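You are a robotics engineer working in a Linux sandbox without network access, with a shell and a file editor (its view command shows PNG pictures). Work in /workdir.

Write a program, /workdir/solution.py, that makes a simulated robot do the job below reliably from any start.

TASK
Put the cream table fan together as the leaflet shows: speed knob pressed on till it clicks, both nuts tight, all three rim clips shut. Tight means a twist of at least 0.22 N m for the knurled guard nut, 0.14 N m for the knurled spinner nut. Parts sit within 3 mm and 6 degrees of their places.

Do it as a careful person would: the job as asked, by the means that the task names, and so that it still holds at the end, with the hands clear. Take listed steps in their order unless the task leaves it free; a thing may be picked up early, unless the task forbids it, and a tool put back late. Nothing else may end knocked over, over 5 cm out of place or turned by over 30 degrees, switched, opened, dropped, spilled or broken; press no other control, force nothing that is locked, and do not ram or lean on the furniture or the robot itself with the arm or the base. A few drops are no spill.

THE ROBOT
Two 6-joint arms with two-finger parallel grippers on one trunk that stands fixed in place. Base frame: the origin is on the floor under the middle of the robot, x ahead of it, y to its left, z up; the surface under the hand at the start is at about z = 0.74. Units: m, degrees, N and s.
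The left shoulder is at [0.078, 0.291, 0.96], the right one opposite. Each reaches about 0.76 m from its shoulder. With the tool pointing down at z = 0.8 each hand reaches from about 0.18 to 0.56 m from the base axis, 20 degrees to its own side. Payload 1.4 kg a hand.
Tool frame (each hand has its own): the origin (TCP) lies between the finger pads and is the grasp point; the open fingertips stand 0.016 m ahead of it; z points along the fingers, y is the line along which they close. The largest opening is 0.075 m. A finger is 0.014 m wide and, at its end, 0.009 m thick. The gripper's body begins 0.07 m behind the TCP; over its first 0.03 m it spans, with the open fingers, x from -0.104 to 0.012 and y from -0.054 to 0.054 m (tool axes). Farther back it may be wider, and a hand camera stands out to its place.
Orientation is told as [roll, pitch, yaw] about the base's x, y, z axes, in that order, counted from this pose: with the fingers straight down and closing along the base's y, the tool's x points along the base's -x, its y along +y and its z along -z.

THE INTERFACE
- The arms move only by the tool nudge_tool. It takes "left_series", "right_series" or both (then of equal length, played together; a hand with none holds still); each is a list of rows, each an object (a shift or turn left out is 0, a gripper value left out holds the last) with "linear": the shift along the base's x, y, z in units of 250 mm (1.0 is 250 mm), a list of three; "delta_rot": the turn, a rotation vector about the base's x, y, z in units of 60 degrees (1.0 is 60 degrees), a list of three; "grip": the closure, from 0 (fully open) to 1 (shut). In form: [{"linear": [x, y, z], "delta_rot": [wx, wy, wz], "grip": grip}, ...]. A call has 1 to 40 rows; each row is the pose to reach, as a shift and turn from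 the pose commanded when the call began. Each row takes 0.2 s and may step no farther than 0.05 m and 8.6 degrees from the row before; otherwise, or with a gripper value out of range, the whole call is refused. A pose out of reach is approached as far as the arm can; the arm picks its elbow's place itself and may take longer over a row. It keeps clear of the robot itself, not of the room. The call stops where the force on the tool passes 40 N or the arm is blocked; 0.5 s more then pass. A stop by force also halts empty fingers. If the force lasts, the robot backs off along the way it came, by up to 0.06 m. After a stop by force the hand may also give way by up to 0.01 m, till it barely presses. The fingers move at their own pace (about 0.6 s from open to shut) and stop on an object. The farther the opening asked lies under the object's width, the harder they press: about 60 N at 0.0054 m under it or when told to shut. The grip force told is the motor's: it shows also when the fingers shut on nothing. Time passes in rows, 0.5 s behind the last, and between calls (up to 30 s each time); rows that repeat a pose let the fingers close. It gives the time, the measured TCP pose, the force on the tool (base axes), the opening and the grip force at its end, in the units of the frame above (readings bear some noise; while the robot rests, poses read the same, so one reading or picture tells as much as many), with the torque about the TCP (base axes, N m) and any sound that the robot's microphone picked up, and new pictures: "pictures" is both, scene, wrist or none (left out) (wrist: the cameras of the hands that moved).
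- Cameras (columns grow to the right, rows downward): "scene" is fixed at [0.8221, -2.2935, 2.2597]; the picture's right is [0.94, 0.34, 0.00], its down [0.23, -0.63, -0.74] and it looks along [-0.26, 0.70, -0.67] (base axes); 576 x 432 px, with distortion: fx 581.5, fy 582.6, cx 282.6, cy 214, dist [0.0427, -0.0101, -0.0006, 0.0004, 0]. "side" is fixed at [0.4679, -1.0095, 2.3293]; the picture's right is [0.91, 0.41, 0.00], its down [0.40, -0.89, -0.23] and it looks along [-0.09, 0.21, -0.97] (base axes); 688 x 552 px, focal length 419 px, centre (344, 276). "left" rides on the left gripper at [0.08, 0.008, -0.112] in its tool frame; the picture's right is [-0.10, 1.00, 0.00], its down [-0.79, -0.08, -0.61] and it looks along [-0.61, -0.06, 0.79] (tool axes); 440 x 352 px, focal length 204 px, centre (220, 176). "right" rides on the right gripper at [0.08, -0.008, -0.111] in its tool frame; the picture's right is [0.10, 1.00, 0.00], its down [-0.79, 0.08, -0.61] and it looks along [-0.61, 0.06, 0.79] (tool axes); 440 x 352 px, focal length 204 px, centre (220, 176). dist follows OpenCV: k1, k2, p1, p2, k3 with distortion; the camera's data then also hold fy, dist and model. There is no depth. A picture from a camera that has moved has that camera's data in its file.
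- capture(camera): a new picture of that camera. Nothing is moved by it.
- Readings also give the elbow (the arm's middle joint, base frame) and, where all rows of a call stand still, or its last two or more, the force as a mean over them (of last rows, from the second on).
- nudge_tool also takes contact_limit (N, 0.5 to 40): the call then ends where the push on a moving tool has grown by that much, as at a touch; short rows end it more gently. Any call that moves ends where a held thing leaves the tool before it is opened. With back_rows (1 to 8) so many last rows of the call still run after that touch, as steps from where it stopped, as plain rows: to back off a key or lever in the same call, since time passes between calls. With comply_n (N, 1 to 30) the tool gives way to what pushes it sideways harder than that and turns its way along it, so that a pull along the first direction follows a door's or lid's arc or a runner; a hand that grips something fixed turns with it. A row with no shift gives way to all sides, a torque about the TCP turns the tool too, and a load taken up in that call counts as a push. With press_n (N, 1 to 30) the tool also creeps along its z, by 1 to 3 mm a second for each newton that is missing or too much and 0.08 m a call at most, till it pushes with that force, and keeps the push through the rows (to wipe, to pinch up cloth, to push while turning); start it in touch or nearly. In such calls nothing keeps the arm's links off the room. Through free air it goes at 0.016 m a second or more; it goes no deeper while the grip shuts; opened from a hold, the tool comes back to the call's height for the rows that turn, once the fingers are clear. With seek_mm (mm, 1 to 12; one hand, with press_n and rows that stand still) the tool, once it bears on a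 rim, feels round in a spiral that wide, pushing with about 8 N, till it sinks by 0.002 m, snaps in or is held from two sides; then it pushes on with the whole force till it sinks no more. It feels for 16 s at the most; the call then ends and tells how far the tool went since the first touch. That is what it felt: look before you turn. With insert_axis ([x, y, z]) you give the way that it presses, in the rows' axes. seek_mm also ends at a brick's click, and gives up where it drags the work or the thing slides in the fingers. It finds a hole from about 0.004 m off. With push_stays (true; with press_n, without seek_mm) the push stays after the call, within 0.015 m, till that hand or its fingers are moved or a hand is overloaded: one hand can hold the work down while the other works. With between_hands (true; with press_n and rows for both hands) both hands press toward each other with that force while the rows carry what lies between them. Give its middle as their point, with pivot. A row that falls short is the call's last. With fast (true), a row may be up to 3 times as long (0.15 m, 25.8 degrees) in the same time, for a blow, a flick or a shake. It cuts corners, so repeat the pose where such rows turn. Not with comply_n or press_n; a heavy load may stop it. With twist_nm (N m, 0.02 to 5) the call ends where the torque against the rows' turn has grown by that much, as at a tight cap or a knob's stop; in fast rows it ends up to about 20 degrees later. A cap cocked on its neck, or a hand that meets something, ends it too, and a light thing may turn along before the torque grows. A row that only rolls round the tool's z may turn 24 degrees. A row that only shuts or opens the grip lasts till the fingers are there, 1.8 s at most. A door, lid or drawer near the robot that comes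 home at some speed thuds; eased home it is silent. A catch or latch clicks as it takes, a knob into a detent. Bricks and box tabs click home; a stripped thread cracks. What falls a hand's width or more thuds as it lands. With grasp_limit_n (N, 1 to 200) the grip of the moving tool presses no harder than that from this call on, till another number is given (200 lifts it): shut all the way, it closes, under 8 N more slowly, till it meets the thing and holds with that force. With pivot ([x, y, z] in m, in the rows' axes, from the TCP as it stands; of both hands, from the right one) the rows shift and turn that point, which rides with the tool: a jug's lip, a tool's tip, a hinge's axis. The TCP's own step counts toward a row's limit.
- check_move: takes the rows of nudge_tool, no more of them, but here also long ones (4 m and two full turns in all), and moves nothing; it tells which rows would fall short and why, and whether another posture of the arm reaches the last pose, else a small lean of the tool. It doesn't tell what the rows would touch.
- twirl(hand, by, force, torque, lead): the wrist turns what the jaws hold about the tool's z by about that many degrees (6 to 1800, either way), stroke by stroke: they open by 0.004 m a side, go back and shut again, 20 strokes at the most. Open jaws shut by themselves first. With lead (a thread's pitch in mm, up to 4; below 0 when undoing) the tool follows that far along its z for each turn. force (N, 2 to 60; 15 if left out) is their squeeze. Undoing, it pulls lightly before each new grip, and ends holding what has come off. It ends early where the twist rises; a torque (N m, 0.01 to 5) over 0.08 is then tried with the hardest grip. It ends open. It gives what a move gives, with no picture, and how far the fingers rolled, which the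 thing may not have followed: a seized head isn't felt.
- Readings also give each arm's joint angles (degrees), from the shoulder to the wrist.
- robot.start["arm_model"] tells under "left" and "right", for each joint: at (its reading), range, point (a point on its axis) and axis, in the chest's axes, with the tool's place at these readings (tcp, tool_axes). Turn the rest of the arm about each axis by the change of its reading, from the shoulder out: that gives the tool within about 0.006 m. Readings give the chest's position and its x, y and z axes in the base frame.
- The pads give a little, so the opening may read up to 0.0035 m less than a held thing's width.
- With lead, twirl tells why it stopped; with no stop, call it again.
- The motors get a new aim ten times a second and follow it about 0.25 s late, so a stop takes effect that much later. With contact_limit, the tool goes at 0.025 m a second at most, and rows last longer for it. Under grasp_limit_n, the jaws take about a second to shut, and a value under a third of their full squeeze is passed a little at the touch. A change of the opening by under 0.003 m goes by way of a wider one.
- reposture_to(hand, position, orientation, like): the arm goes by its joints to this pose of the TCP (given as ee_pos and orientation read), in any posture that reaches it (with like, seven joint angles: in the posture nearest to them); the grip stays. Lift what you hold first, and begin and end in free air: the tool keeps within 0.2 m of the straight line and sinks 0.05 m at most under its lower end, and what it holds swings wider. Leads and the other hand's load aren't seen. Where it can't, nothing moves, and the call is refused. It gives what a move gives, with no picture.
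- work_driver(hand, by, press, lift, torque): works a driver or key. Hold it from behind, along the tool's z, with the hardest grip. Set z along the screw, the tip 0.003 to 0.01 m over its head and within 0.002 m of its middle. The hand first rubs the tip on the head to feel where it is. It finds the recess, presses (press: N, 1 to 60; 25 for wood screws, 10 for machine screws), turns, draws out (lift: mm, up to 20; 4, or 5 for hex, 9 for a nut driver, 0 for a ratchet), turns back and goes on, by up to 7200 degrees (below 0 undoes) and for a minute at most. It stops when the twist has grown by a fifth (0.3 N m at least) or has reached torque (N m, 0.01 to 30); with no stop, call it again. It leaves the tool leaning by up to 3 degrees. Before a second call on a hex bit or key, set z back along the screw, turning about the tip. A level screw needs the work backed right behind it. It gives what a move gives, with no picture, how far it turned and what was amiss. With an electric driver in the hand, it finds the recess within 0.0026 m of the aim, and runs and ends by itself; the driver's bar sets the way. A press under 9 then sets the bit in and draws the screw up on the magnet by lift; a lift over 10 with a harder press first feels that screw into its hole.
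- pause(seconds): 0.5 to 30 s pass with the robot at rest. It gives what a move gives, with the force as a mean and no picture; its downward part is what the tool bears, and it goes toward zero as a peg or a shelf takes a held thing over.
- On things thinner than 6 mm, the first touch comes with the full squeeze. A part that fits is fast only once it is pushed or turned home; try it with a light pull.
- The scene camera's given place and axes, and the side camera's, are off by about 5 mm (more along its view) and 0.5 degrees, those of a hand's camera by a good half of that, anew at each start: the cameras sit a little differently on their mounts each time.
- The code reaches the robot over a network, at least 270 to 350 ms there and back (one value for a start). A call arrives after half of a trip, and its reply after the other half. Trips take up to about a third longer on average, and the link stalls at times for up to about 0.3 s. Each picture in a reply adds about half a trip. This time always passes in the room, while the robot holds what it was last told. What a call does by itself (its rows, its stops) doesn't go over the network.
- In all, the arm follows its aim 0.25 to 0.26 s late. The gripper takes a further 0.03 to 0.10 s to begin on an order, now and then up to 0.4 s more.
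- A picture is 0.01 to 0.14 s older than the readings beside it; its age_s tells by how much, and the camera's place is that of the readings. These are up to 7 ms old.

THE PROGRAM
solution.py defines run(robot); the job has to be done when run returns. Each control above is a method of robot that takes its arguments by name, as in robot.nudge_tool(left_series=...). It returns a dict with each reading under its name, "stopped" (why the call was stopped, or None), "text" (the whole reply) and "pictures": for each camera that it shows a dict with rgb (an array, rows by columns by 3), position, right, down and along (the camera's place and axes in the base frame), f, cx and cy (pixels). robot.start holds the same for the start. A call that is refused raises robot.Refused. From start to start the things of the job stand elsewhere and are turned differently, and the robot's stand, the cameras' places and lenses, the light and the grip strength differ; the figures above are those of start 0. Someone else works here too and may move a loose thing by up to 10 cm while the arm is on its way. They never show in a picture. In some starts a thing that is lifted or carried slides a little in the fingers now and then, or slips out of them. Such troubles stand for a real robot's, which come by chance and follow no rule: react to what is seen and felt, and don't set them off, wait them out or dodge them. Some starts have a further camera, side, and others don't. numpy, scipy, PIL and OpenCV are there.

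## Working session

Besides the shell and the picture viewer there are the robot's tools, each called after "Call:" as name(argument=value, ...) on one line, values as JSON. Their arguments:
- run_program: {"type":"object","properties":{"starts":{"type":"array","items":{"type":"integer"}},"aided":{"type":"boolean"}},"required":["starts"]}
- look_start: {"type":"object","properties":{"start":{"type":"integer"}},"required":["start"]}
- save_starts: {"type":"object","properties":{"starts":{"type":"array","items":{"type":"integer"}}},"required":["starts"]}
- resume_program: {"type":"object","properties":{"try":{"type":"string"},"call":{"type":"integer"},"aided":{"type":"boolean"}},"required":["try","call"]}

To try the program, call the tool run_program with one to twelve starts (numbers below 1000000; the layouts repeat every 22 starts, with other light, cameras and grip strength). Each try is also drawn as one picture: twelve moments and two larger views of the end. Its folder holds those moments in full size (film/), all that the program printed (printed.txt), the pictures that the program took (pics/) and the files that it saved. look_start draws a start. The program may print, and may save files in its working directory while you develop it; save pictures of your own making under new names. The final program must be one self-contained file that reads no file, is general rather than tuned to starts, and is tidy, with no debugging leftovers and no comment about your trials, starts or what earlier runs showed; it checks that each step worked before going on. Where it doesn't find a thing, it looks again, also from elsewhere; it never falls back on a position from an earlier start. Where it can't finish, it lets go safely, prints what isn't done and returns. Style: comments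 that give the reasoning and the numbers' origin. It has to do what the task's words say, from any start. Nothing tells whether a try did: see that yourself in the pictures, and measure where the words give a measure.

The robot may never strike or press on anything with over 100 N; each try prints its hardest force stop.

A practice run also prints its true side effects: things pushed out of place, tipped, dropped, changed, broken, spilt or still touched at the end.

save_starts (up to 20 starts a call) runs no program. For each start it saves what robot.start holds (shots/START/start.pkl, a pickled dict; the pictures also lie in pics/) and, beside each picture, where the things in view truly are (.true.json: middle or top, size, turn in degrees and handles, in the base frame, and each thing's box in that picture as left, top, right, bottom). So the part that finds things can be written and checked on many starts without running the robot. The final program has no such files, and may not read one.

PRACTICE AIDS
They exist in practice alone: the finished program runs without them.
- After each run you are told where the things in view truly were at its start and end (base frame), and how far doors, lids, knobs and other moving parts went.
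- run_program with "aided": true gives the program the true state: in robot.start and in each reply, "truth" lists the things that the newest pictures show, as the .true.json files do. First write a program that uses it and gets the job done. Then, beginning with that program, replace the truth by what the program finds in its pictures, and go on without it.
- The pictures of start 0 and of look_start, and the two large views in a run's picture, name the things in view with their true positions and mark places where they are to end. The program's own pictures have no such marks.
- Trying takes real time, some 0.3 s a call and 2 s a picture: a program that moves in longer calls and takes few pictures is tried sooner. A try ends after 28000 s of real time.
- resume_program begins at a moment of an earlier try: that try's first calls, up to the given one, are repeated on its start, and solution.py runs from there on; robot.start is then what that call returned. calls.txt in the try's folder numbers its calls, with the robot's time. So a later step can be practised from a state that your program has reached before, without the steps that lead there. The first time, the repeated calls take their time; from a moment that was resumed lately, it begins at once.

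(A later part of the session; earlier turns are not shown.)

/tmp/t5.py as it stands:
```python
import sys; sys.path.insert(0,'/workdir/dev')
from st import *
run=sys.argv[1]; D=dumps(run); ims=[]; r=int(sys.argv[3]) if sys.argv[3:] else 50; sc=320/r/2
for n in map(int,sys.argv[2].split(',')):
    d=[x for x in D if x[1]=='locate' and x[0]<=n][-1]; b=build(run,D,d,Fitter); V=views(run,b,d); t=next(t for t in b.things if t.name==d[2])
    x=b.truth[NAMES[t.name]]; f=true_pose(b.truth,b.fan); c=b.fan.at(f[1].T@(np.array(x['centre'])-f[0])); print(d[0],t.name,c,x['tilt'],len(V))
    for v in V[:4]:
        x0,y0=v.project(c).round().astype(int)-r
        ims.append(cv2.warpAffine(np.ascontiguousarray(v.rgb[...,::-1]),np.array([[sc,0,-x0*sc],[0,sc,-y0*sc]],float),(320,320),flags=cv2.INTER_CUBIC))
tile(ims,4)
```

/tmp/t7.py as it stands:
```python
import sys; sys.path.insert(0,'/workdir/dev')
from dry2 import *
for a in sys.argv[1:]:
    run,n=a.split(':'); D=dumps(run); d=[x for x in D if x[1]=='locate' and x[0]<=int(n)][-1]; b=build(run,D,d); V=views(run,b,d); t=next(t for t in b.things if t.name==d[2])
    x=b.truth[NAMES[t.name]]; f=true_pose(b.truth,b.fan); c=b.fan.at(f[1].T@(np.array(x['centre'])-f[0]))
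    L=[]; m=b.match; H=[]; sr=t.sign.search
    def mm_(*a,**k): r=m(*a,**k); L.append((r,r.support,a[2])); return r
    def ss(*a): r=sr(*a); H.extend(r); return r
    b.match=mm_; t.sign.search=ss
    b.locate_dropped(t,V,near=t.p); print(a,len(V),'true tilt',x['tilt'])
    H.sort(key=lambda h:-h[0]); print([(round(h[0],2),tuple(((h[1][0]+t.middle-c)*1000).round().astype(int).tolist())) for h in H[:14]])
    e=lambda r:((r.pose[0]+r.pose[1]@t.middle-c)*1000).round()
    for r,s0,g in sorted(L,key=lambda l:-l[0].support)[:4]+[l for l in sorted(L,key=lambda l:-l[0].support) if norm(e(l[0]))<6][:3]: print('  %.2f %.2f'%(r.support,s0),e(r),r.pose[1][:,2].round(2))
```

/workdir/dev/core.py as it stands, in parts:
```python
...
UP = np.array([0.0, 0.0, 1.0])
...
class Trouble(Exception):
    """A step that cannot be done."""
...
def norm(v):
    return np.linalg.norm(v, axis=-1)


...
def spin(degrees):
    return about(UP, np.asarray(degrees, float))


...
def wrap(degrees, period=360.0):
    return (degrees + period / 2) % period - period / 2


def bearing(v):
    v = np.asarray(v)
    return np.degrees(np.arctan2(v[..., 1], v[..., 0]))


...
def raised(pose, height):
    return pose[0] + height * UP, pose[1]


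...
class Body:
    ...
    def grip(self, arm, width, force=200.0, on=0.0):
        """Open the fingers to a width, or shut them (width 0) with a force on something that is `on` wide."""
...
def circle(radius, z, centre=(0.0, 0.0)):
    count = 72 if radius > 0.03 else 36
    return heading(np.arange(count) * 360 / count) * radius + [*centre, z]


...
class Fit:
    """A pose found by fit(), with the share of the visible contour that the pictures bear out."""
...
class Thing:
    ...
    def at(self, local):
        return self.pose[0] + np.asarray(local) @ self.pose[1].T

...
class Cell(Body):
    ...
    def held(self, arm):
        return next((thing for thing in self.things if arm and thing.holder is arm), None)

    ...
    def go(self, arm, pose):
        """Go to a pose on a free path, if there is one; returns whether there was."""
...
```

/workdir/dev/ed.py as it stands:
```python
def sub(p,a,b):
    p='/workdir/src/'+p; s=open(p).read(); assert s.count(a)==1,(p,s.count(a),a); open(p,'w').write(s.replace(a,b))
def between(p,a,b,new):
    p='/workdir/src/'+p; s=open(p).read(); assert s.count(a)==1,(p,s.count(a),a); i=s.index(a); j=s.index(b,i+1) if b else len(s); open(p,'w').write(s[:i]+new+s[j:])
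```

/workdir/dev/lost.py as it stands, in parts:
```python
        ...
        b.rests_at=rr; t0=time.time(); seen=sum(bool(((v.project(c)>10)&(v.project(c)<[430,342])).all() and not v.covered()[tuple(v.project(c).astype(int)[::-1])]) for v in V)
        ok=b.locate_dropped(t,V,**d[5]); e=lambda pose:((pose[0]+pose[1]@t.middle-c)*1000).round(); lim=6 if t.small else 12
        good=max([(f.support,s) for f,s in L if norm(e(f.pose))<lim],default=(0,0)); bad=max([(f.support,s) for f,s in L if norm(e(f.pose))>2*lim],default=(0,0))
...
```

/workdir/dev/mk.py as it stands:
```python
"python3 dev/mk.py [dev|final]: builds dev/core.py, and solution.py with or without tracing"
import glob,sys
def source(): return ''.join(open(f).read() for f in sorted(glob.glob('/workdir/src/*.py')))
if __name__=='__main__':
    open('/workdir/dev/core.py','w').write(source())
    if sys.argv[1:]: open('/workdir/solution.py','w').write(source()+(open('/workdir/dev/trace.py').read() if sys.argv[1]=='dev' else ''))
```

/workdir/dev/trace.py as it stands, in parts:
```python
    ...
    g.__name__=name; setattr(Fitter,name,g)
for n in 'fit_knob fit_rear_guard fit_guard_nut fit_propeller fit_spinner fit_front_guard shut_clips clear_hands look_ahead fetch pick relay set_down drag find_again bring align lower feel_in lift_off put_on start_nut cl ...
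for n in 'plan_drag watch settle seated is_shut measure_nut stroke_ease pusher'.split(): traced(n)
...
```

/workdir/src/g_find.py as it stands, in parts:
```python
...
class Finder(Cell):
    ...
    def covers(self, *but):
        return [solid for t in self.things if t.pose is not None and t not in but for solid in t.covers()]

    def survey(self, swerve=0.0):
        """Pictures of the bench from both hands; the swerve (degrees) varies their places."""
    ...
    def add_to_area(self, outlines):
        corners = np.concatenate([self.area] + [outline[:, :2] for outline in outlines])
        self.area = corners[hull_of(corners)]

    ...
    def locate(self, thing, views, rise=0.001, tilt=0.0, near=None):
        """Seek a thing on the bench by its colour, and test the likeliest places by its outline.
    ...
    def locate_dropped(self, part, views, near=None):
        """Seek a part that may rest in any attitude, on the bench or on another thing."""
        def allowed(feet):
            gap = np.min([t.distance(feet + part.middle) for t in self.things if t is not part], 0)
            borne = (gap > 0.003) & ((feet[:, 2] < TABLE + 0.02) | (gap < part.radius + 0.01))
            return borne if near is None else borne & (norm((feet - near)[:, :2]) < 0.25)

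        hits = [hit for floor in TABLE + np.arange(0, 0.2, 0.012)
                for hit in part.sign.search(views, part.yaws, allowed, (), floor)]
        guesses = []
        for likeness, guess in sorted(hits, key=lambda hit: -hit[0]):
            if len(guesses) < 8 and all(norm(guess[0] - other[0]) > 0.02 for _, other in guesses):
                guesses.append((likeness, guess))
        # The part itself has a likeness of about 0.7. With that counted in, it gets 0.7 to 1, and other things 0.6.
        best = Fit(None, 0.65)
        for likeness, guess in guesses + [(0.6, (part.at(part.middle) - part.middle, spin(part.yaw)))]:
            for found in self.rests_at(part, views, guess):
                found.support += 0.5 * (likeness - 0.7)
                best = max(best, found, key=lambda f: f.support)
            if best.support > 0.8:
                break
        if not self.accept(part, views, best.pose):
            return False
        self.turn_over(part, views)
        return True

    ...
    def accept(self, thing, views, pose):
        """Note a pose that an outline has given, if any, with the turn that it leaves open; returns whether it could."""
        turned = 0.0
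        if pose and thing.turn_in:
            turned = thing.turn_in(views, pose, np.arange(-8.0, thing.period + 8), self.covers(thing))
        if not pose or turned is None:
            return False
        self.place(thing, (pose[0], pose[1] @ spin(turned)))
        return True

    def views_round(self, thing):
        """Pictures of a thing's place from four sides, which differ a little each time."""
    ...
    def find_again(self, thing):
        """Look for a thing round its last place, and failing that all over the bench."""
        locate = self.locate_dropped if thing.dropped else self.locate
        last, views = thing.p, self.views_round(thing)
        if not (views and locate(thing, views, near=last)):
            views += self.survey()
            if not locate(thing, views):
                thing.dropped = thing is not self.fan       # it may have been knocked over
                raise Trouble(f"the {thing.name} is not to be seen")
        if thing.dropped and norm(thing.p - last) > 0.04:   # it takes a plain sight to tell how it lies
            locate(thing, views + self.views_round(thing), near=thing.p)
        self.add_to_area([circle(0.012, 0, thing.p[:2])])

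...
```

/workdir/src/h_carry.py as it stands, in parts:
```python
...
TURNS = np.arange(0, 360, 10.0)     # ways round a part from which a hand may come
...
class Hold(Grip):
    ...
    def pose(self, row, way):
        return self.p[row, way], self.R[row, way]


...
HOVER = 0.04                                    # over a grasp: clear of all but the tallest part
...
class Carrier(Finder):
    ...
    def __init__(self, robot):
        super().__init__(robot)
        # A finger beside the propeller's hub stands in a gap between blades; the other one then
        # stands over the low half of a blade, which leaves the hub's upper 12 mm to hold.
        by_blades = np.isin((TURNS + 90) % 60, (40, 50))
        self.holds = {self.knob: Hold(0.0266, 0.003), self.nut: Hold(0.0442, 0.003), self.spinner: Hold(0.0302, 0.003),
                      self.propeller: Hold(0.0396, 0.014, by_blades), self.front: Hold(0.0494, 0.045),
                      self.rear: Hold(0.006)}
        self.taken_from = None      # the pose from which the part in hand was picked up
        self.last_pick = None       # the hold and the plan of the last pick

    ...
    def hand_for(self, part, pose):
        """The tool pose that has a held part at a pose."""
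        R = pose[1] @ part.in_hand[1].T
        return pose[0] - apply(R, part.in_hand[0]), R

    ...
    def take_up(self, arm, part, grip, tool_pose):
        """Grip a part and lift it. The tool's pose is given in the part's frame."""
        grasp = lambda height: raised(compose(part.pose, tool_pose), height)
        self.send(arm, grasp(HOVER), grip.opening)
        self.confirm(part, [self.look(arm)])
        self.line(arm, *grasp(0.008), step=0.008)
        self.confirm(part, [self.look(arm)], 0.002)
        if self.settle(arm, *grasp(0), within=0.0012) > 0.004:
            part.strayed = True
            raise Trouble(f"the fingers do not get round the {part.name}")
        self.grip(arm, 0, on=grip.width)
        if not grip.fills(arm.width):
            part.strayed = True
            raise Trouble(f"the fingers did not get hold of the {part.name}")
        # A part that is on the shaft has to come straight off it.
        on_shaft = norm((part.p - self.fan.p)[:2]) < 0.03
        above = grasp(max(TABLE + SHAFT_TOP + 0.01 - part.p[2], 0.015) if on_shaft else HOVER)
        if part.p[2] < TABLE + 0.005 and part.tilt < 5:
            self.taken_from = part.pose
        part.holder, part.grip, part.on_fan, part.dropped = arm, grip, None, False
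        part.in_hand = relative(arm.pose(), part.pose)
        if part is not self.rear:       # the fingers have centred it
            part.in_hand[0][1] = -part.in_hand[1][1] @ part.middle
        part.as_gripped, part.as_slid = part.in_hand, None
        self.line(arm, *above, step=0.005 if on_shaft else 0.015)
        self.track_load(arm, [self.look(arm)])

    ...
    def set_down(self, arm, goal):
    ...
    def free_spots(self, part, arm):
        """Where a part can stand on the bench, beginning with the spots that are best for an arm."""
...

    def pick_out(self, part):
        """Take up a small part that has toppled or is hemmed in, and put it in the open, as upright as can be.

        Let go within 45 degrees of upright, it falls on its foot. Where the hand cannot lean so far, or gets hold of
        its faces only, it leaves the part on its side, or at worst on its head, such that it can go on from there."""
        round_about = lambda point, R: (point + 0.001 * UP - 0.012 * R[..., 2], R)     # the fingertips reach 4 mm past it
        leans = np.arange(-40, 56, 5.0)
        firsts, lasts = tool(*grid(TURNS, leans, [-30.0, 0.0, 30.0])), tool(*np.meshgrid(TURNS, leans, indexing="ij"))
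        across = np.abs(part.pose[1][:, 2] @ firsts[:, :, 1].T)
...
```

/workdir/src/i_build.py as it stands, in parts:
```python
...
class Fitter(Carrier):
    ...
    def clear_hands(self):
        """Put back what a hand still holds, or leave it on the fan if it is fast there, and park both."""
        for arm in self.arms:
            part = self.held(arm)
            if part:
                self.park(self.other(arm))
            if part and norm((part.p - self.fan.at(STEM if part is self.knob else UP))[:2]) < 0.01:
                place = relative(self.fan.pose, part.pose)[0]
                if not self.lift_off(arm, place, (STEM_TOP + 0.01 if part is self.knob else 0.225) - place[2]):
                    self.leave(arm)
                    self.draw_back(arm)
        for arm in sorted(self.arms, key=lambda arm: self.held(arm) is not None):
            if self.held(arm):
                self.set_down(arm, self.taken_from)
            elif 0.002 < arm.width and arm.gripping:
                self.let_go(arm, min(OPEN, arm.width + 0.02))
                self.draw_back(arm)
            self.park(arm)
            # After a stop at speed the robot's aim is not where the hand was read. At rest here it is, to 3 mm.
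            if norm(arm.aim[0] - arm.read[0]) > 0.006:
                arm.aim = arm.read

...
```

```bash
cd /workdir; export OMP_NUM_THREADS=1 OPENBLAS_NUM_THREADS=1; python3 /tmp/t7.py 043_start254:305; python3 /tmp/t5.py 043_start254 305,415 40; cat src/d_tint.py; cat src/d_fit.py
```

```text
043_start254:305 4 true tilt 0
[(np.float64(0.69), (-137, 197, -124)), (np.float64(0.65), (13, -165, -148)), (np.float64(0.65), (6, -55, -64)), (np.float64(0.64), (13, -180, -160)), (np.float64(0.63), (183, 15, -160)), (np.float64(0.61), (-12, -240, -148)), (np.float64(0.61), (-129, 182, -112)), (np.float64(0.61), (-7, 115, -148)), (np.float64(0.61), (-7, 125, -160)), (np.float64(0.59), (46, -240, -148)), (np.float64(0.58), (51, 0, -64)), (np.float64(0.55), (168, 5, -148)), (np.float64(0.53), (3, -65, -76)), (np.float64(0.53), (-162, -85, -148))]
  0.91 0.91 [-122.  190. -104.] [0.84 0.5  0.18]
  0.91 0.91 [-122.  190. -104.] [0.84 0.5  0.18]
  0.82 0.82 [-134.  183. -108.] [-0.76 -0.46 -0.46]
  0.80 0.80 [-140.  198. -120.] [-0.75 -0.45 -0.49]
  0.59 0.59 [ 1. -1. -3.] [-0.15 -0.12  0.98]
  0.58 0.58 [ 1. -1. -3.] [ 0.16  0.13 -0.98]
  0.58 0.58 [ 2. -1. -3.] [-0.18 -0.12  0.98]
305 guard nut [ 0.507 -0.045  0.907] 0 4
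415 guard nut [ 0.507 -0.045  0.907] 0 4


# ---------------------------------------------------------------- finding things by their colour

BLUE, LIGHT = np.eye(2)
CREAM = 0.6 * LIGHT - BLUE


def tint_at(views, points, mix, covers=()):
    """A mix of blueness and brightness at a table of points: the median over the views, NaN where none sees.

    Glare, and whatever stands higher or lower than the points, falls elsewhere in each view and drops out."""
    seen = []
    for view in views:
        logs = np.log(view.levels() + 12)       # as logarithms, to which the exposure only adds
        image = (mix[0] * (logs[..., 2] - logs[..., 0]) + mix[1] * logs.mean(2)).astype(np.float32)
        image[view.hidden(covers)] = np.nan
        pixels = np.clip(view.project(points), -9, 9999).astype(np.float32)
        seen.append(cv2.remap(image, pixels, None, cv2.INTER_LINEAR, borderValue=np.nan))
    seen = np.sort(seen, 0)
    count = np.isfinite(seen).sum(0, keepdims=True)
    return (np.take_along_axis(seen, (count - 1) // 2, 0) + np.take_along_axis(seen, count // 2, 0))[0] / 2


def summit(places, marks):
    """The middle of the highest peak in a series of marks; None where there is no peak."""
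    best = marks.argmax()
    if marks[best] <= max(np.median(marks), marks[0], marks[-1], 0):
        return None
    weight = np.maximum(marks - (marks[best] + np.median(marks)) / 2, 0) * (np.abs(places - places[best]) < 7)
    return float(weight @ places / weight.sum())


class Sign:
    """Level patches at one height of a thing that stand out from their surroundings by a tint."""

    CELL = 0.0025   # of the map in which they are sought: about a pixel at the distance of the bench

    def __init__(self, height, mix, patches, holes=(), limit=2.0):
        self.height, self.mix, self.patches, self.holes = height, mix, patches, holes
        self.limit = limit      # to the contrast that counts: else anything gaudy would outdo a pale part

    def stencil(self, yaw):
        """Masks of the patches, and of them together with a band round them."""
        size = max(norm(patch[:, :2]).max() for patch in self.patches)
        band = int(np.clip(0.7 * size, 0.01, 0.02) / self.CELL)
        half = int(size / self.CELL) + band + 1
        inner = np.zeros((2 * half + 1,) * 2, np.uint8)
        for value, clouds in ((1, self.patches), (0, self.holes)):
            for cloud in clouds:
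                cells = (cloud @ spin(yaw).T)[:, 1::-1] / self.CELL + half
                cv2.fillConvexPoly(inner, cv2.convexHull(cells.round().astype(np.int32)), value)
        window = cv2.dilate(inner, cv2.getStructuringElement(cv2.MORPH_ELLIPSE, (2 * band + 1,) * 2))
        return inner.astype(np.float32), window.astype(np.float32)

    def search(self, views, yaws, allowed, covers, floor=TABLE):
        """The likeliest places on a level floor, best first: likeness (up to 1) and pose of each."""
        x, y = np.meshgrid(np.arange(0.1, 0.95, self.CELL), np.arange(-0.6, 0.6, self.CELL), indexing="ij")
        feet = np.stack([x, y, np.full_like(x, floor)], -1)
        image = tint_at(views, feet + self.height * UP, self.mix, covers)
        known = np.isfinite(image).astype(np.float32)
        image = self.limit * np.tanh(np.nan_to_num(image - np.nanmedian(image)) / self.limit)
        total = lambda values, mask: cv2.filter2D(values, -1, mask, borderType=cv2.BORDER_CONSTANT)
        best, best_yaw = np.zeros(x.shape), np.zeros(x.shape)
        for yaw in yaws:
            # The correlation between the stencil and the map, over the cells that were seen.
            inner, window = self.stencil(yaw)
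            count = total(known, window) + 1e-3
            share, mean = total(known, inner) / count, total(image, window) / count
            spread = total(image ** 2, window) / count - mean ** 2 + 0.05 ** 2     # a faint likeness is none
            likeness = (total(image, inner) / count - share * mean) / np.sqrt(np.maximum(share * (1 - share) * spread, 1e-6))
            likeness *= count > 0.7 * window.sum()
            best_yaw[likeness > best] = yaw
            best = np.maximum(best, likeness)
        peaks = (best == cv2.dilate(best, np.ones((11, 11)))) & (best > 0.3)
        peaks[peaks] = allowed(feet[peaks])
        return [(best[peaks][k], (feet[peaks][k], spin(best_yaw[peaks][k]))) for k in np.argsort(-best[peaks])]


# ---------------------------------------------------------------- fitting shapes to pictures

def circle(radius, z, centre=(0.0, 0.0)):
    count = 72 if radius > 0.03 else 36
    return heading(np.arange(count) * 360 / count) * radius + [*centre, z]


def lathe(*profile, centre=(0.0, 0.0)):
    return np.concatenate([circle(radius, z, centre) for radius, z in profile])


def block(x, y, z):
    return np.array([[a, b, c] for a in x for b in y for c in z])


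def hull_of(pixels):
    """Indices of the convex outline, in the order in which (dy, -dx) points outward."""
    return cv2.convexHull(pixels.astype(np.float32), clockwise=False, returnPoints=False)[:, 0]


def inside(outline, pixels, grow):
    """Which pixels lie in a convex outline that is grown by so many pixels."""
    sides = unit(np.roll(outline, -1, 0) - outline)
    normals = np.c_[sides[:, 1], -sides[:, 0]]
    return (pixels @ normals.T - (outline * normals).sum(1)).max(1) < grow


def hand_solids(tool_pose, width):
    """Convex pieces of a hand: each finger in two parts, the body and the motor."""
    finger = FINGER_POINTS + [0, width / 2, 0]
    parts = [piece * [1, side, 1] for side in (1, -1)
             for piece in (finger[finger[:, 2] > -0.045], finger[finger[:, 2] < -0.035])]
    parts += [block((-0.104, 0.012), (-0.054, 0.054), (-0.056, -0.09)),
              lathe((0.03, -0.09), (0.03, -0.2), centre=(-0.044, 0))]
    return [tool_pose[0] + part @ tool_pose[1].T for part in parts]


def gripper_mask(view, grow):
    """Pixels that the camera's own gripper covers."""
    mask = np.zeros(view.rgb.shape[:2], np.uint8)
    for solid in hand_solids(view.tool(), view.width):
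        cv2.fillConvexPoly(mask, cv2.convexHull(view.project(solid).round().astype(np.int32)), 1)
    return cv2.dilate(mask, np.ones((2 * grow + 1,) * 2, np.uint8)) > 0


class Shape:
    """What a thing shows to a camera, in its own frame (z up from its foot).

    solids: convex clouds of points; the outline of their union counts.
    marks:  convex clouds that stand out from the solids by their colour.
    rings:  flat closed curves, each with what to expect of the brightness: +1 brighter inside,
            -1 darker inside, 0 either, WIRE a thin bright line."""

    def __init__(self, solids=(), marks=(), rings=()):
        self.solids, self.marks, self.rings = list(solids), list(marks), list(rings)

    def contour(self, view, pose, covers):
        """Visible contour points (own frame), their outward normals in the picture, and their kinds."""
        place = lambda points: pose[0] + points @ pose[1].T

        def outline(points):
            pixels = view.project(points)
            return pixels[hull_of(pixels)], norm(points.mean(0) - view.p)

        in_front = lambda points: ((points - view.p) @ view.R[:, 2]).min() > 0.03
        blinds = [outline(c) for c in covers if in_front(c)]
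        own = [outline(place(s)) for s in self.solids]
        found = [np.zeros((0, 6))]
        # On a solid, a ring lies on the top or under the foot, and shows only from that side.
        eye = (view.p - pose[0]) @ pose[1]
        rings = [(ring, kind) for ring, kind in self.rings if not own or (eye[2] > ring[0, 2]) == (ring[0, 2] > 0)]
        items = [(s, 0) for s in self.solids + self.marks] + rings
        for k, (points, kind) in enumerate(items):
            if not in_front(place(points)):
                continue
            pixels = view.project(place(points))
            order = hull_of(pixels)
            order = np.r_[order, order[0]]
            length = np.r_[0, np.cumsum(norm(np.diff(pixels[order], axis=0)))]
            at = np.arange(0.5, length[-1], max(1.5, length[-1] / 150))
            walk = lambda values, s: np.stack([np.interp(s % length[-1], length, c) for c in values[order].T], 1)
            local = walk(points, at)
            world = place(local)
            where, tangent = view.project(world), unit(walk(pixels, at + 1) - walk(pixels, at - 1))
            keep = ((where > 4) & (where < np.array(view.rgb.shape[1::-1]) - 5)).all(1)
            keep[keep] = ~view.covered()[where[keep, 1].astype(int), where[keep, 0].astype(int)]
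            for shade, depth in blinds:
                keep &= ~(inside(shade, where, 1) & (norm(world - view.p) > depth - 0.01))
            for j, (shade, depth) in enumerate(own):
                if k < len(own) and j != k:
                    keep &= ~inside(shade, where, 1)
                elif len(own) <= k < len(own) + len(self.marks):
                    keep &= ~(inside(shade, where, 1) & (norm(place(points).mean(0) - view.p) > depth + 0.004))
            found.append(np.c_[local, tangent[:, 1], -tangent[:, 0], np.full(len(at), kind)][keep])
        found = np.concatenate(found)
        return found[:, :3], found[:, 3:5], found[:, 5]


WIRE = 2


def find_edges(view, pixels, normals, kinds, reach):
    """How far along each normal the best edge lies (pixels), and how strong it is."""
    steps = np.arange(-reach - 2, reach + 2.01, 0.5)
    spots = pixels[:, None] + steps[:, None] * normals[:, None]
    along = normals[:, None, ::-1] * [1, -1]
    profile = sum(cv2.remap(view.levels(), (spots + s * along).astype(np.float32), None, cv2.INTER_CUBIC,
                            borderMode=cv2.BORDER_REPLICATE) for s in (-0.7, 0, 0.7)) / 3
    slope = profile[:, 4:-2] - profile[:, 2:-4]
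    light = profile.mean(2)
    ridge = light[:, 3:-3] - (light[:, :-6] + light[:, 6:]) / 2
    kinds = kinds[:, None]
    # A change of hue counts double: cream and the bench may be equally bright.
    mean = slope.mean(2)
    strength = np.sqrt(mean ** 2 + 4 * slope.var(2))
    strength = np.where(kinds == 0, strength, np.where(kinds == WIRE, ridge, strength * (kinds * mean < 0)))
    steps = steps[3:-3]
    peak = (strength[:, 1:-1] >= strength[:, :-2]) & (strength[:, 1:-1] > strength[:, 2:])
    worth = peak * np.sqrt(np.maximum(strength[:, 1:-1], 0)) * np.exp(-0.5 * (steps[1:-1] / reach) ** 2)
    row, best = np.arange(len(pixels)), worth.argmax(1) + 1
    a, b, c = (strength[row, best + d] for d in (-1, 0, 1))
    offset = steps[best] + 0.5 * np.clip((a - c) / np.minimum(2 * (a - 2 * b + c), -1e-6), -0.5, 0.5)
    return offset, b * (worth.max(1) > 0)


class Fit:
    """A pose found by fit(), with the share of the visible contour that the pictures bear out."""

    def __init__(self, pose, support):
        self.pose, self.support = pose, support


EDGE = 6.0      # grey levels per pixel from which a change is an edge, not grain


def fit(shape, views, guess, doubt, reaches, covers=(), axes=np.eye(3), pivot=None):
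    """Move a shape from a guessed pose till its contours lie on the edges in the views.

    doubt: how far the guess may be off along the three axes (m) and about them (degrees), at a pivot.
    reaches: how far (pixels) edges are sought, round by round."""
    p, R = guess
    to_pivot = np.eye(6)
    if pivot is not None:
        to_pivot[3:, :3] = np.cross(np.eye(3), pivot - p)
    axes = to_pivot @ np.kron(np.eye(2), axes)
    # Glare swells or shrinks a whole outline by half a pixel; each view gets a term for that.
    pull = np.eye(6 + len(views)) / 0.5 ** 2
    pull[:6, :6] = axes / np.maximum(np.r_[doubt[:3], np.radians(doubt[3:])], 1e-6) ** 2 @ axes.T
    for reach in reaches:
        slopes, offsets, strengths, owners = [], [], [], []
        for k, view in enumerate(views):
            local, normals, kinds = shape.contour(view, (p, R), list(covers) + view.others)
            if len(local) < 6:
                continue
            lever = local @ R.T
            offset, strength = find_edges(view, view.project(p + lever), normals, kinds, reach)
            seen = (p + lever - view.p) @ view.R
            by_shift = np.c_[normals, -(normals * seen[:, :2]).sum(1) / seen[:, 2]] * (view.f / seen[:, 2:]) @ view.R.T
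            slopes.append(np.c_[by_shift, np.cross(lever, by_shift), kinds != WIRE])
            offsets.append(offset)
            strengths.append(strength)
            owners.append(np.full(len(local), k))
        if not slopes:
            return Fit(guess, 0.0)
        slopes, offsets, strengths, owners = map(np.concatenate, (slopes, offsets, strengths, owners))
        J = np.c_[slopes[:, :6], slopes[:, 6:] * (owners[:, None] == np.arange(len(views)))]
        away = np.r_[p - guess[0], rotvec(R @ guess[1].T), np.zeros(len(views))]
        step = np.zeros(J.shape[1])
        for tolerance in np.geomspace(reach, reach / 4, 4):
            # Neighbouring contour points err together, so each counts as good to a pixel only.
            weight = np.clip(strengths / (2 * EDGE), 0, 1) ** 2 / (1 + ((offsets - J @ step) / tolerance) ** 2) ** 2
            step = np.linalg.solve(J.T @ (J * weight[:, None]) + pull, J.T @ (weight * offsets) - pull @ away)
        p, R = p + step[:3], turn(step[3:6]) @ R
    good = (np.abs(offsets - J @ step) < 0.8) & (strengths > EDGE)
    return Fit((p, R), good.sum() / max(len(good), 30))     # a scrap of contour proves nothing
```

View /workdir/pics/a.png

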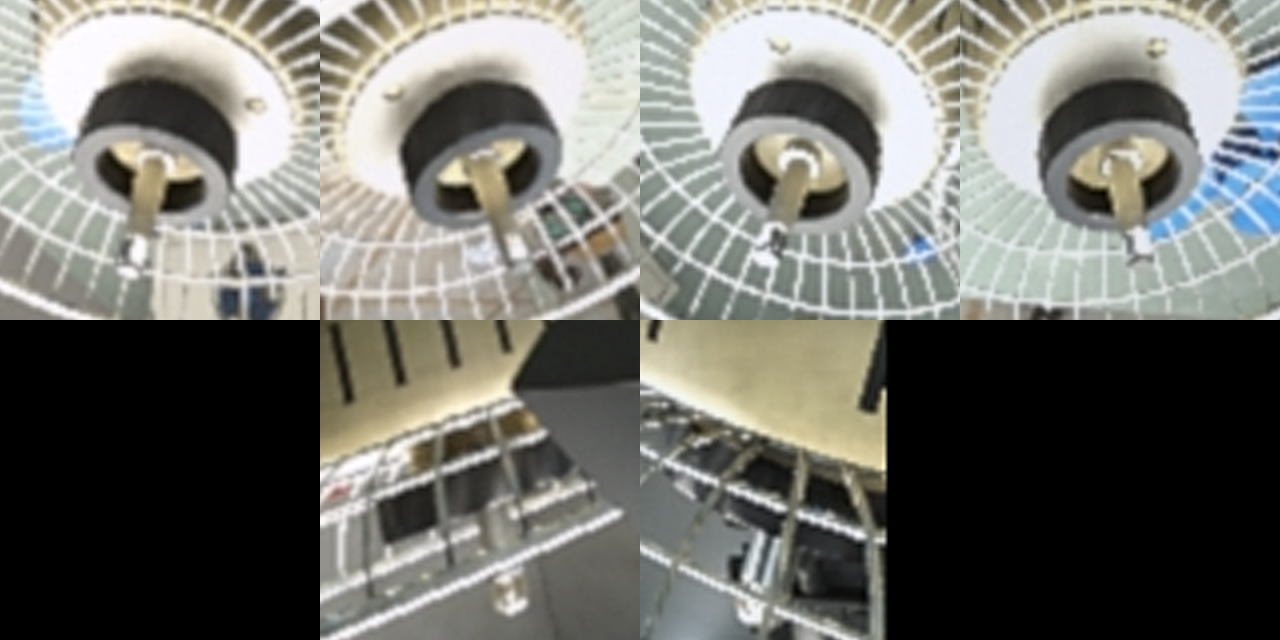

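```bash
cd /workdir; export OMP_NUM_THREADS=1 OPENBLAS_NUM_THREADS=1; cp -r src dev/old/src_043; cat > /tmp/e1.py <<'EOF'
import sys; sys.path.insert(0,'dev')
from ed import *
sub('g_find.py','''        best = Fit(None, 0.65)
        for likeness, guess in guesses + [(0.6, (part.at(part.middle) - part.middle, spin(part.yaw)))]:
''','''        best = Fit(None, 0.65)
        # First comes the place where it fell: on a thread or a pin it stays up to 12 mm higher than reckoned.
        fallen = [(0.65, (part.at(part.middle) - part.middle + up * UP, spin(part.yaw))) for up in (0, 0.006, 0.012)]
        for likeness, guess in fallen + guesses:
''')
sub('g_find.py','''            turned = thing.turn_in(views, pose, np.arange(-8.0, thing.period + 8), self.covers(thing))
        if not pose''','''            turned = thing.turn_in(views, pose, np.arange(-8.0, thing.period + 8), self.covers(thing))
            if turned is None and thing.dropped and norm((pose[0] - self.fan.p)[:2]) < 0.005:
                turned = thing.yaw - bearing(pose[1][:, 0])     # it has fallen into place, and pins fill its holes
        if not pose''')
between('g_find.py','''        last, views = thing.p, self.views_round(thing)''','''        self.add_to_area([circle(0.012''','''        last, views = thing.pose, self.views_round(thing)
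        found = views and locate(thing, views, near=thing.p)
        if not found:
            views += self.survey()
            found = locate(thing, views)
        if found and thing.dropped and norm(thing.p - last[0]) > 0.04:      # it takes a plain sight to tell how it lies
            found = locate(thing, views + self.views_round(thing), near=thing.p)
        if not found:
            thing.pose, thing.strayed = last, True
            thing.dropped = thing is not self.fan       # it may have been knocked over
            raise Trouble(f"the {thing.name} is not to be seen")
''')
sub('h_carry.py','''        self.taken_from = None      # the pose from which the part in hand was picked up
''','''        self.taken_from = {}        # the spot of the bench from which each part was last picked up, and its turn
''')
sub('h_carry.py','''            self.taken_from = part.pose
''','''            self.taken_from[part] = part.p, part.yaw
''')
sub('h_carry.py','''    def pick_out(self, part):''','''    def put_back(self, arm):
        """Set the held part where it stood, or else on any spot of the bench that its present grasp allows."""
        part = self.held(arm)
        stood, yaw = self.taken_from.get(part, (None, part.yaw))
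        for spot in [stood] * (stood is not None) + list(self.free_spots(part, arm)[:150:3]):
            ease = self.ease(arm, self.hand_for(part, (spot, spin(yaw + TURNS))), HOVER, part.grip.opening, [part])
            best = np.argmax(np.minimum(ease, 0.3) - 1e-4 * np.abs(wrap(TURNS)))
            goal = spot, spin(yaw + TURNS[best])
            if ease[best] > -0.2 and self.go(arm, self.hand_for(part, raised(goal, HOVER))):
                self.set_down(arm, goal)
                part.strayed = True     # it may not have been in the fingers as reckoned
                return
        raise Trouble(f"the {arm.name} hand finds no place for the {part.name}")

    def pick_out(self, part):''')
sub('i_build.py','''                self.set_down(arm, self.taken_from)''','''                self.put_back(arm)''')
sub('i_build.py','tries=7','tries=9')
EOF
python3 /tmp/e1.py; sed -i "s/pick_out touch/pick_out put_back touch/" dev/trace.py; python3 dev/mk.py dev; (python3 dev/lost.py 043_start254:305 043_start260:139,228 043_start263:266,359 > /tmp/o1 2>&1 & python3 dev/lost.py 043_start262 > /tmp/o2 2>&1; wait); cat /tmp/o1 /tmp/o2; dev/tr.sh 043_start262 142 312 180 | grep -v "go(\|watch(" | grep -v "  fit .* at " | head -70
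```

```text
043_start254 305 guard nut seen 4/4 OK  [-0.  0. -0.] tilt 1/0 true 0.85 (0.88) false 0.00 (0.00) 8s
043_start260 139 rear guard seen 4/4 none [3. 2. 1.] tilt 1/0 true 0.84 (0.86) false 0.00 (0.00) 6s
043_start260 228 rear guard seen 4/4 none [3. 2. 1.] tilt 1/0 true 0.84 (0.86) false 0.00 (0.00) 6s
043_start263 266 rear guard seen 4/4 none [5. 3. 1.] tilt 1/0 true 0.82 (0.84) false 0.00 (0.00) 6s
043_start263 359 rear guard seen 4/4 none [5. 3. 1.] tilt 1/0 true 0.78 (0.81) false 0.13 (0.26) 38s
043_start262 161 rear guard seen 4/4 OK  [-1. -2. -1.] tilt 20/20 true 0.87 (0.89) false 0.00 (0.00) 6s
043_start262 185 rear guard seen 4/4 OK  [-0. -1. -1.] tilt 24/24 true 0.88 (0.90) false 0.00 (0.00) 6s
043_start262 209 rear guard seen 4/4 OK  [ 0. -1. -1.] tilt 24/24 true 0.88 (0.90) false 0.00 (0.00) 6s
043_start262 232 rear guard seen 4/4 none [-3.  0.  1.] tilt 24/20 true 0.87 (0.90) false 0.00 (0.00) 6s
043_start262 416 guard nut seen 4/4 OK  [-1. -1. -1.] tilt 1/0 true 0.87 (0.90) false 0.00 (0.00) 5s
 142 316 DROPPED rear guard at [498.4 -124.1 922.1] from fan [-1.2 0.3 180.6] None
 143 318 XX bring the rear guard has slipped out of the fingers
 143 318 XX put_on the rear guard has slipped out of the fingers
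 143 318 XX fit_rear_guard the rear guard has slipped out of the fingers
 144 318 TRUTH rear guard fresh [0.496, -0.103, 0.917] z [0.862, 0.971] yaw -38.0 tilt 20 from fan [-13.3 5.5 177. ]
 144 318 clear_hands()
 147 327 find_again(rear guard)
 161 360 locate_dropped(rear guard,(v,v,v,v)) -> True [495.1 -118.7 901.4] y138.5 t20.2 cpu6
 161 360 FOUND rear guard [491.8 -113.8 917.4] tilt 20 from fan [-13. 3.8 175.9]
 162 360 TRUTH rear guard fresh [0.496, -0.103, 0.917] z [0.862, 0.971] yaw -38.0 tilt 20 from fan [-13.3 5.5 177. ]
 162 360 fit_rear_guard()
 162 360 look_ahead()
 162 360 plan_drag(f) -> Drag(2.08 right [-28. -48.5] [-33.6 -125.6 0. ]) cpu3
 162 360 put_on(rear guard,[0. 0. 0.149],180,0.068,0.0135)
 162 360 fetch(rear guard,{},180)
 162 360 pick(rear guard,Plan(2.20 left row2 way0 turn180))
 163 373 grip(left,0.03,30) -> {} w30.3 F0.0 
 166 380 refit(rear guard,(v),(0.004,0.004,0.001,0,0,3),(8,6,4,3,2,1.5)) -> True [495. -119.5 901.7] y138.5 t20.2 err[2.6 -7. 39.7] y-2.5 tt20 
 166 380 confirm(rear guard,(v)) -> None [495. -119.5 901.7] y138.5 t20.2 err[2.6 -7. 39.7] y-2.5 tt20 
 168 383 refit(rear guard,(v),(0.002,0.002,0.001,0,0,3),(8,6,4,3,2,1.5)) -> False [495. -119.5 901.7] y138.5 t20.2 err[5.6 -9. 48.7] y-2.5 tt30 
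 168 383 XX confirm the rear guard is not where it was
 168 383 XX pick the rear guard is not where it was
 168 383 XX fetch the rear guard is not where it was
 168 383 XX put_on the rear guard is not where it was
 168 383 XX fit_rear_guard the rear guard is not where it was
 169 383 TRUTH rear guard fresh [0.493, -0.101, 0.92] z [0.853, 0.987] yaw -38.0 tilt 30 from fan [-16.9 5.2 180. ]
 169 383 clear_hands()
 171 391 find_again(rear guard)
 185 424 locate_dropped(rear guard,(v,v,v,v)) -> True [494.6 -117.7 903.2] y138.9 t24.0 cpu6
 185 424 FOUND rear guard [490.3 -112.3 918.7] tilt 24 from fan [-15.1 4. 177.2]
 186 424 TRUTH rear guard fresh [0.494, -0.102, 0.918] z [0.859, 0.976] yaw -38.0 tilt 24 from fan [-15.5 5. 178. ]
 186 424 fit_rear_guard()
 186 424 look_ahead()
 186 424 plan_drag(f) -> Drag(2.08 right [-28. -48.5] [-33.6 -125.6 0. ]) cpu3
 186 424 put_on(rear guard,[0. 0. 0.149],180,0.068,0.0135)
 186 424 fetch(rear guard,{},180)
 186 424 pick(rear guard,Plan(2.20 right row11 way2 turn180))
 187 436 grip(right,0.03,30) -> {} w30.6 F0.0 
 190 442 refit(rear guard,(v),(0.004,0.004,0.001,0,0,3),(8,6,4,3,2,1.5)) -> True [496.5 -118.2 903.5] y139.5 t24.0 err[6.1 -6.7 44.5] y-1.5 tt24 
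 190 442 confirm(rear guard,(v)) -> None [496.5 -118.2 903.5] y139.5 t24.0 err[6.1 -6.7 44.5] y-1.5 tt24 
 192 444 refit(rear guard,(v),(0.002,0.002,0.001,0,0,3),(8,6,4,3,2,1.5)) -> False [496.5 -118.2 903.5] y139.5 t24.0 err[10.2 -3.8 52.5] y5.5 tt30 
 192 444 XX confirm the rear guard is not where it was
 192 444 XX pick the rear guard is not where it was
 192 444 XX fetch the rear guard is not where it was
 192 444 XX put_on the rear guard is not where it was
 192 444 XX fit_rear_guard the rear guard is not where it was
 193 444 TRUTH rear guard fresh [0.49, -0.105, 0.921] z [0.851, 0.991] yaw -45.0 tilt 30 from fan [-16.7 0.2 181. ]
 193 444 clear_hands()
 195 452 find_again(rear guard)
 209 484 locate_dropped(rear guard,(v,v,v,v)) -> True [493.1 -118.7 903.5] y141.1 t24.4 cpu6
 209 484 FOUND rear guard [488.6 -113.2 919. ] tilt 24 from fan [-15.7 2.2 177.5]
 210 484 TRUTH rear guard fresh [0.492, -0.103, 0.918] z [0.861, 0.975] yaw -43.0 tilt 24 from fan [-16.4 3. 178. ]
 210 484 fit_rear_guard()
 210 484 look_ahead()
 210 484 plan_drag(f) -> Drag(2.08 right [-28. -48.5] [-33.6 -125.6 0. ]) cpu4
 210 484 put_on(rear guard,[0. 0. 0.149],180,0.068,0.0135)
 210 484 fetch(rear guard,{},180)
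 210 484 pick(rear guard,Plan(2.20 left row11 way34 turn180))
 213 501 refit(rear guard,(v),(0.004,0.004,0.001,0,0,3),(8,6,4,3,2,1.5)) -> True [493. -119.5 903.4] y141.6 t24.4 err[4.6 -7. 42.4] y5.6 tt24 
 213 501 confirm(rear guard,(v)) -> None [493. -119.5 903.4] y141.6 t24.4 err[4.6 -7. 42.4] y5.6 tt24 
 215 504 refit(rear guard,(v),(0.002,0.002,0.001,0,0,3),(8,6,4,3,2,1.5)) -> False [493. -119.5 903.4] y141.6 t24.4 err[3.6 -8. 49.4] y3.6 tt32 
 215 504 XX confirm the rear guard is not where it was
 215 504 XX pick the rear guard is not where it was
 215 504 XX fetch the rear guard is not where it was
 215 504 XX put_on the rear guard is not where it was
 215 504 XX fit_rear_guard the rear guard is not where it was
 216 504 TRUTH rear guard fresh [0.493, -0.102, 0.922] z [0.854, 0.99] yaw -41.0 tilt 32 from fan [-16.3 4.4 182. ]
 216 504 clear_hands()
 218 512 find_again(rear guard)
 232 544 locate_dropped(rear guard,(v,v,v,v)) -> False [493. -119.5 903.4] y141.6 t24.4 cpu6
```

```bash
cd /workdir; export OMP_NUM_THREADS=1 OPENBLAS_NUM_THREADS=1; sed -i 's/ok=b.locate_dropped(t,V,\*\*d\[5\])/t.dropped=True; ok=b.locate_dropped(t,V,**d[5])/' dev/lost.py; (python3 dev/lost.py 043_start260:139,228 > /tmp/o1 2>&1 & python3 dev/lost.py 043_start263:266,359 > /tmp/o2 2>&1; wait); cat /tmp/o1 /tmp/o2; grep -h "locate_dropped\|^.*  fan \[" runs/043_start263/trace.txt | head; grep "track_fan" runs/043_start263/trace.txt | tail -3
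```

```text
043_start260 139 rear guard seen 4/4 OK  [-2. -1.  0.] tilt 0/0 true 0.84 (0.86) false 0.00 (0.00) 6s
043_start260 228 rear guard seen 4/4 OK  [-1. -1.  0.] tilt 0/0 true 0.84 (0.86) false 0.00 (0.00) 6s
043_start263 266 rear guard seen 4/4 OK  [3. 1. 1.] tilt 1/0 true 0.82 (0.84) false 0.00 (0.00) 6s
043_start263 359 rear guard seen 4/4 OK  [4. 2. 1.] tilt 1/0 true 0.78 (0.81) false 0.13 (0.26) 37s
 100   226   locate_dropped(speed knob,(v,v,v,v)) -> True [430.8 115.4 755.6] y92.4 t90.0 cpu21
 114   285   locate_dropped(speed knob,(v,v,v,v,v,v,v)) -> True [432.5 111.7 756.3] y107.5 t90.0 cpu6
 149   373   locate_dropped(speed knob,(v,v,v,v)) -> True [ 338.2 -116.8  740.1] y0.0 t0.0 cpu4
 186   458   locate_dropped(speed knob,(v,v,v,v)) -> True [ 379.4 -108.5  739.5] y0.0 t0.0 cpu4
 204   507   locate_dropped(speed knob,(v,v,v,v,v,v,v)) -> True [ 379.  -108.5  739.8] y-0.0 t0.0 cpu6
 266   666       locate_dropped(rear guard,(v,v,v,v)) -> False [461.7 -68.2 892.5] y134.8 t1.5 cpu31
 344   831       locate_dropped(rear guard,(v,v,v,v,v,v,v)) -> False [461.7 -68.2 892.5] y134.8 t1.5 cpu56
 359   896       locate_dropped(rear guard,(v,v,v,v)) -> False [461.7 -68.2 892.5] y134.8 t1.5 cpu30
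 430  1055       locate_dropped(rear guard,(v,v,v,v,v,v,v)) -> False [461.7 -68.2 892.5] y134.8 t1.5 cpu53
 247   620           track_fan((v,v)) -> None [456.8 -71.  741.1] y134.4 t0.0 err[-0.9 -0.1  1.1] y-0.5 tt0 
```

```bash
cd /workdir; export OMP_NUM_THREADS=1 OPENBLAS_NUM_THREADS=1; cat > /tmp/e1.py <<'EOF'
import sys; sys.path.insert(0,'dev')
from ed import *
sub('g_find.py','''[:2]) < 0.005:
                turned = thing.yaw - bearing(pose[1][:, 0])     # it has fallen into place, and pins fill its holes''','''[:2]) < 0.02:
                turned = thing.yaw - bearing(pose[1][:, 0])     # it has fallen over the shaft, and pins fill its holes''')
EOF
python3 /tmp/e1.py; python3 dev/mk.py dev; cat dev/gym.py >> solution.py; cat >> solution.py <<'EOF'
def PLAN(r): return {'speed knob':0,'rear guard':int(r.random()<0.25),'guard nut':int(r.random()<0.4),'propeller':int(r.random()<0.5),'spinner nut':2,'front guard':1}
EOF
python3 -c "import ast;ast.parse(open('solution.py').read())"
```

```text
(no output)
```

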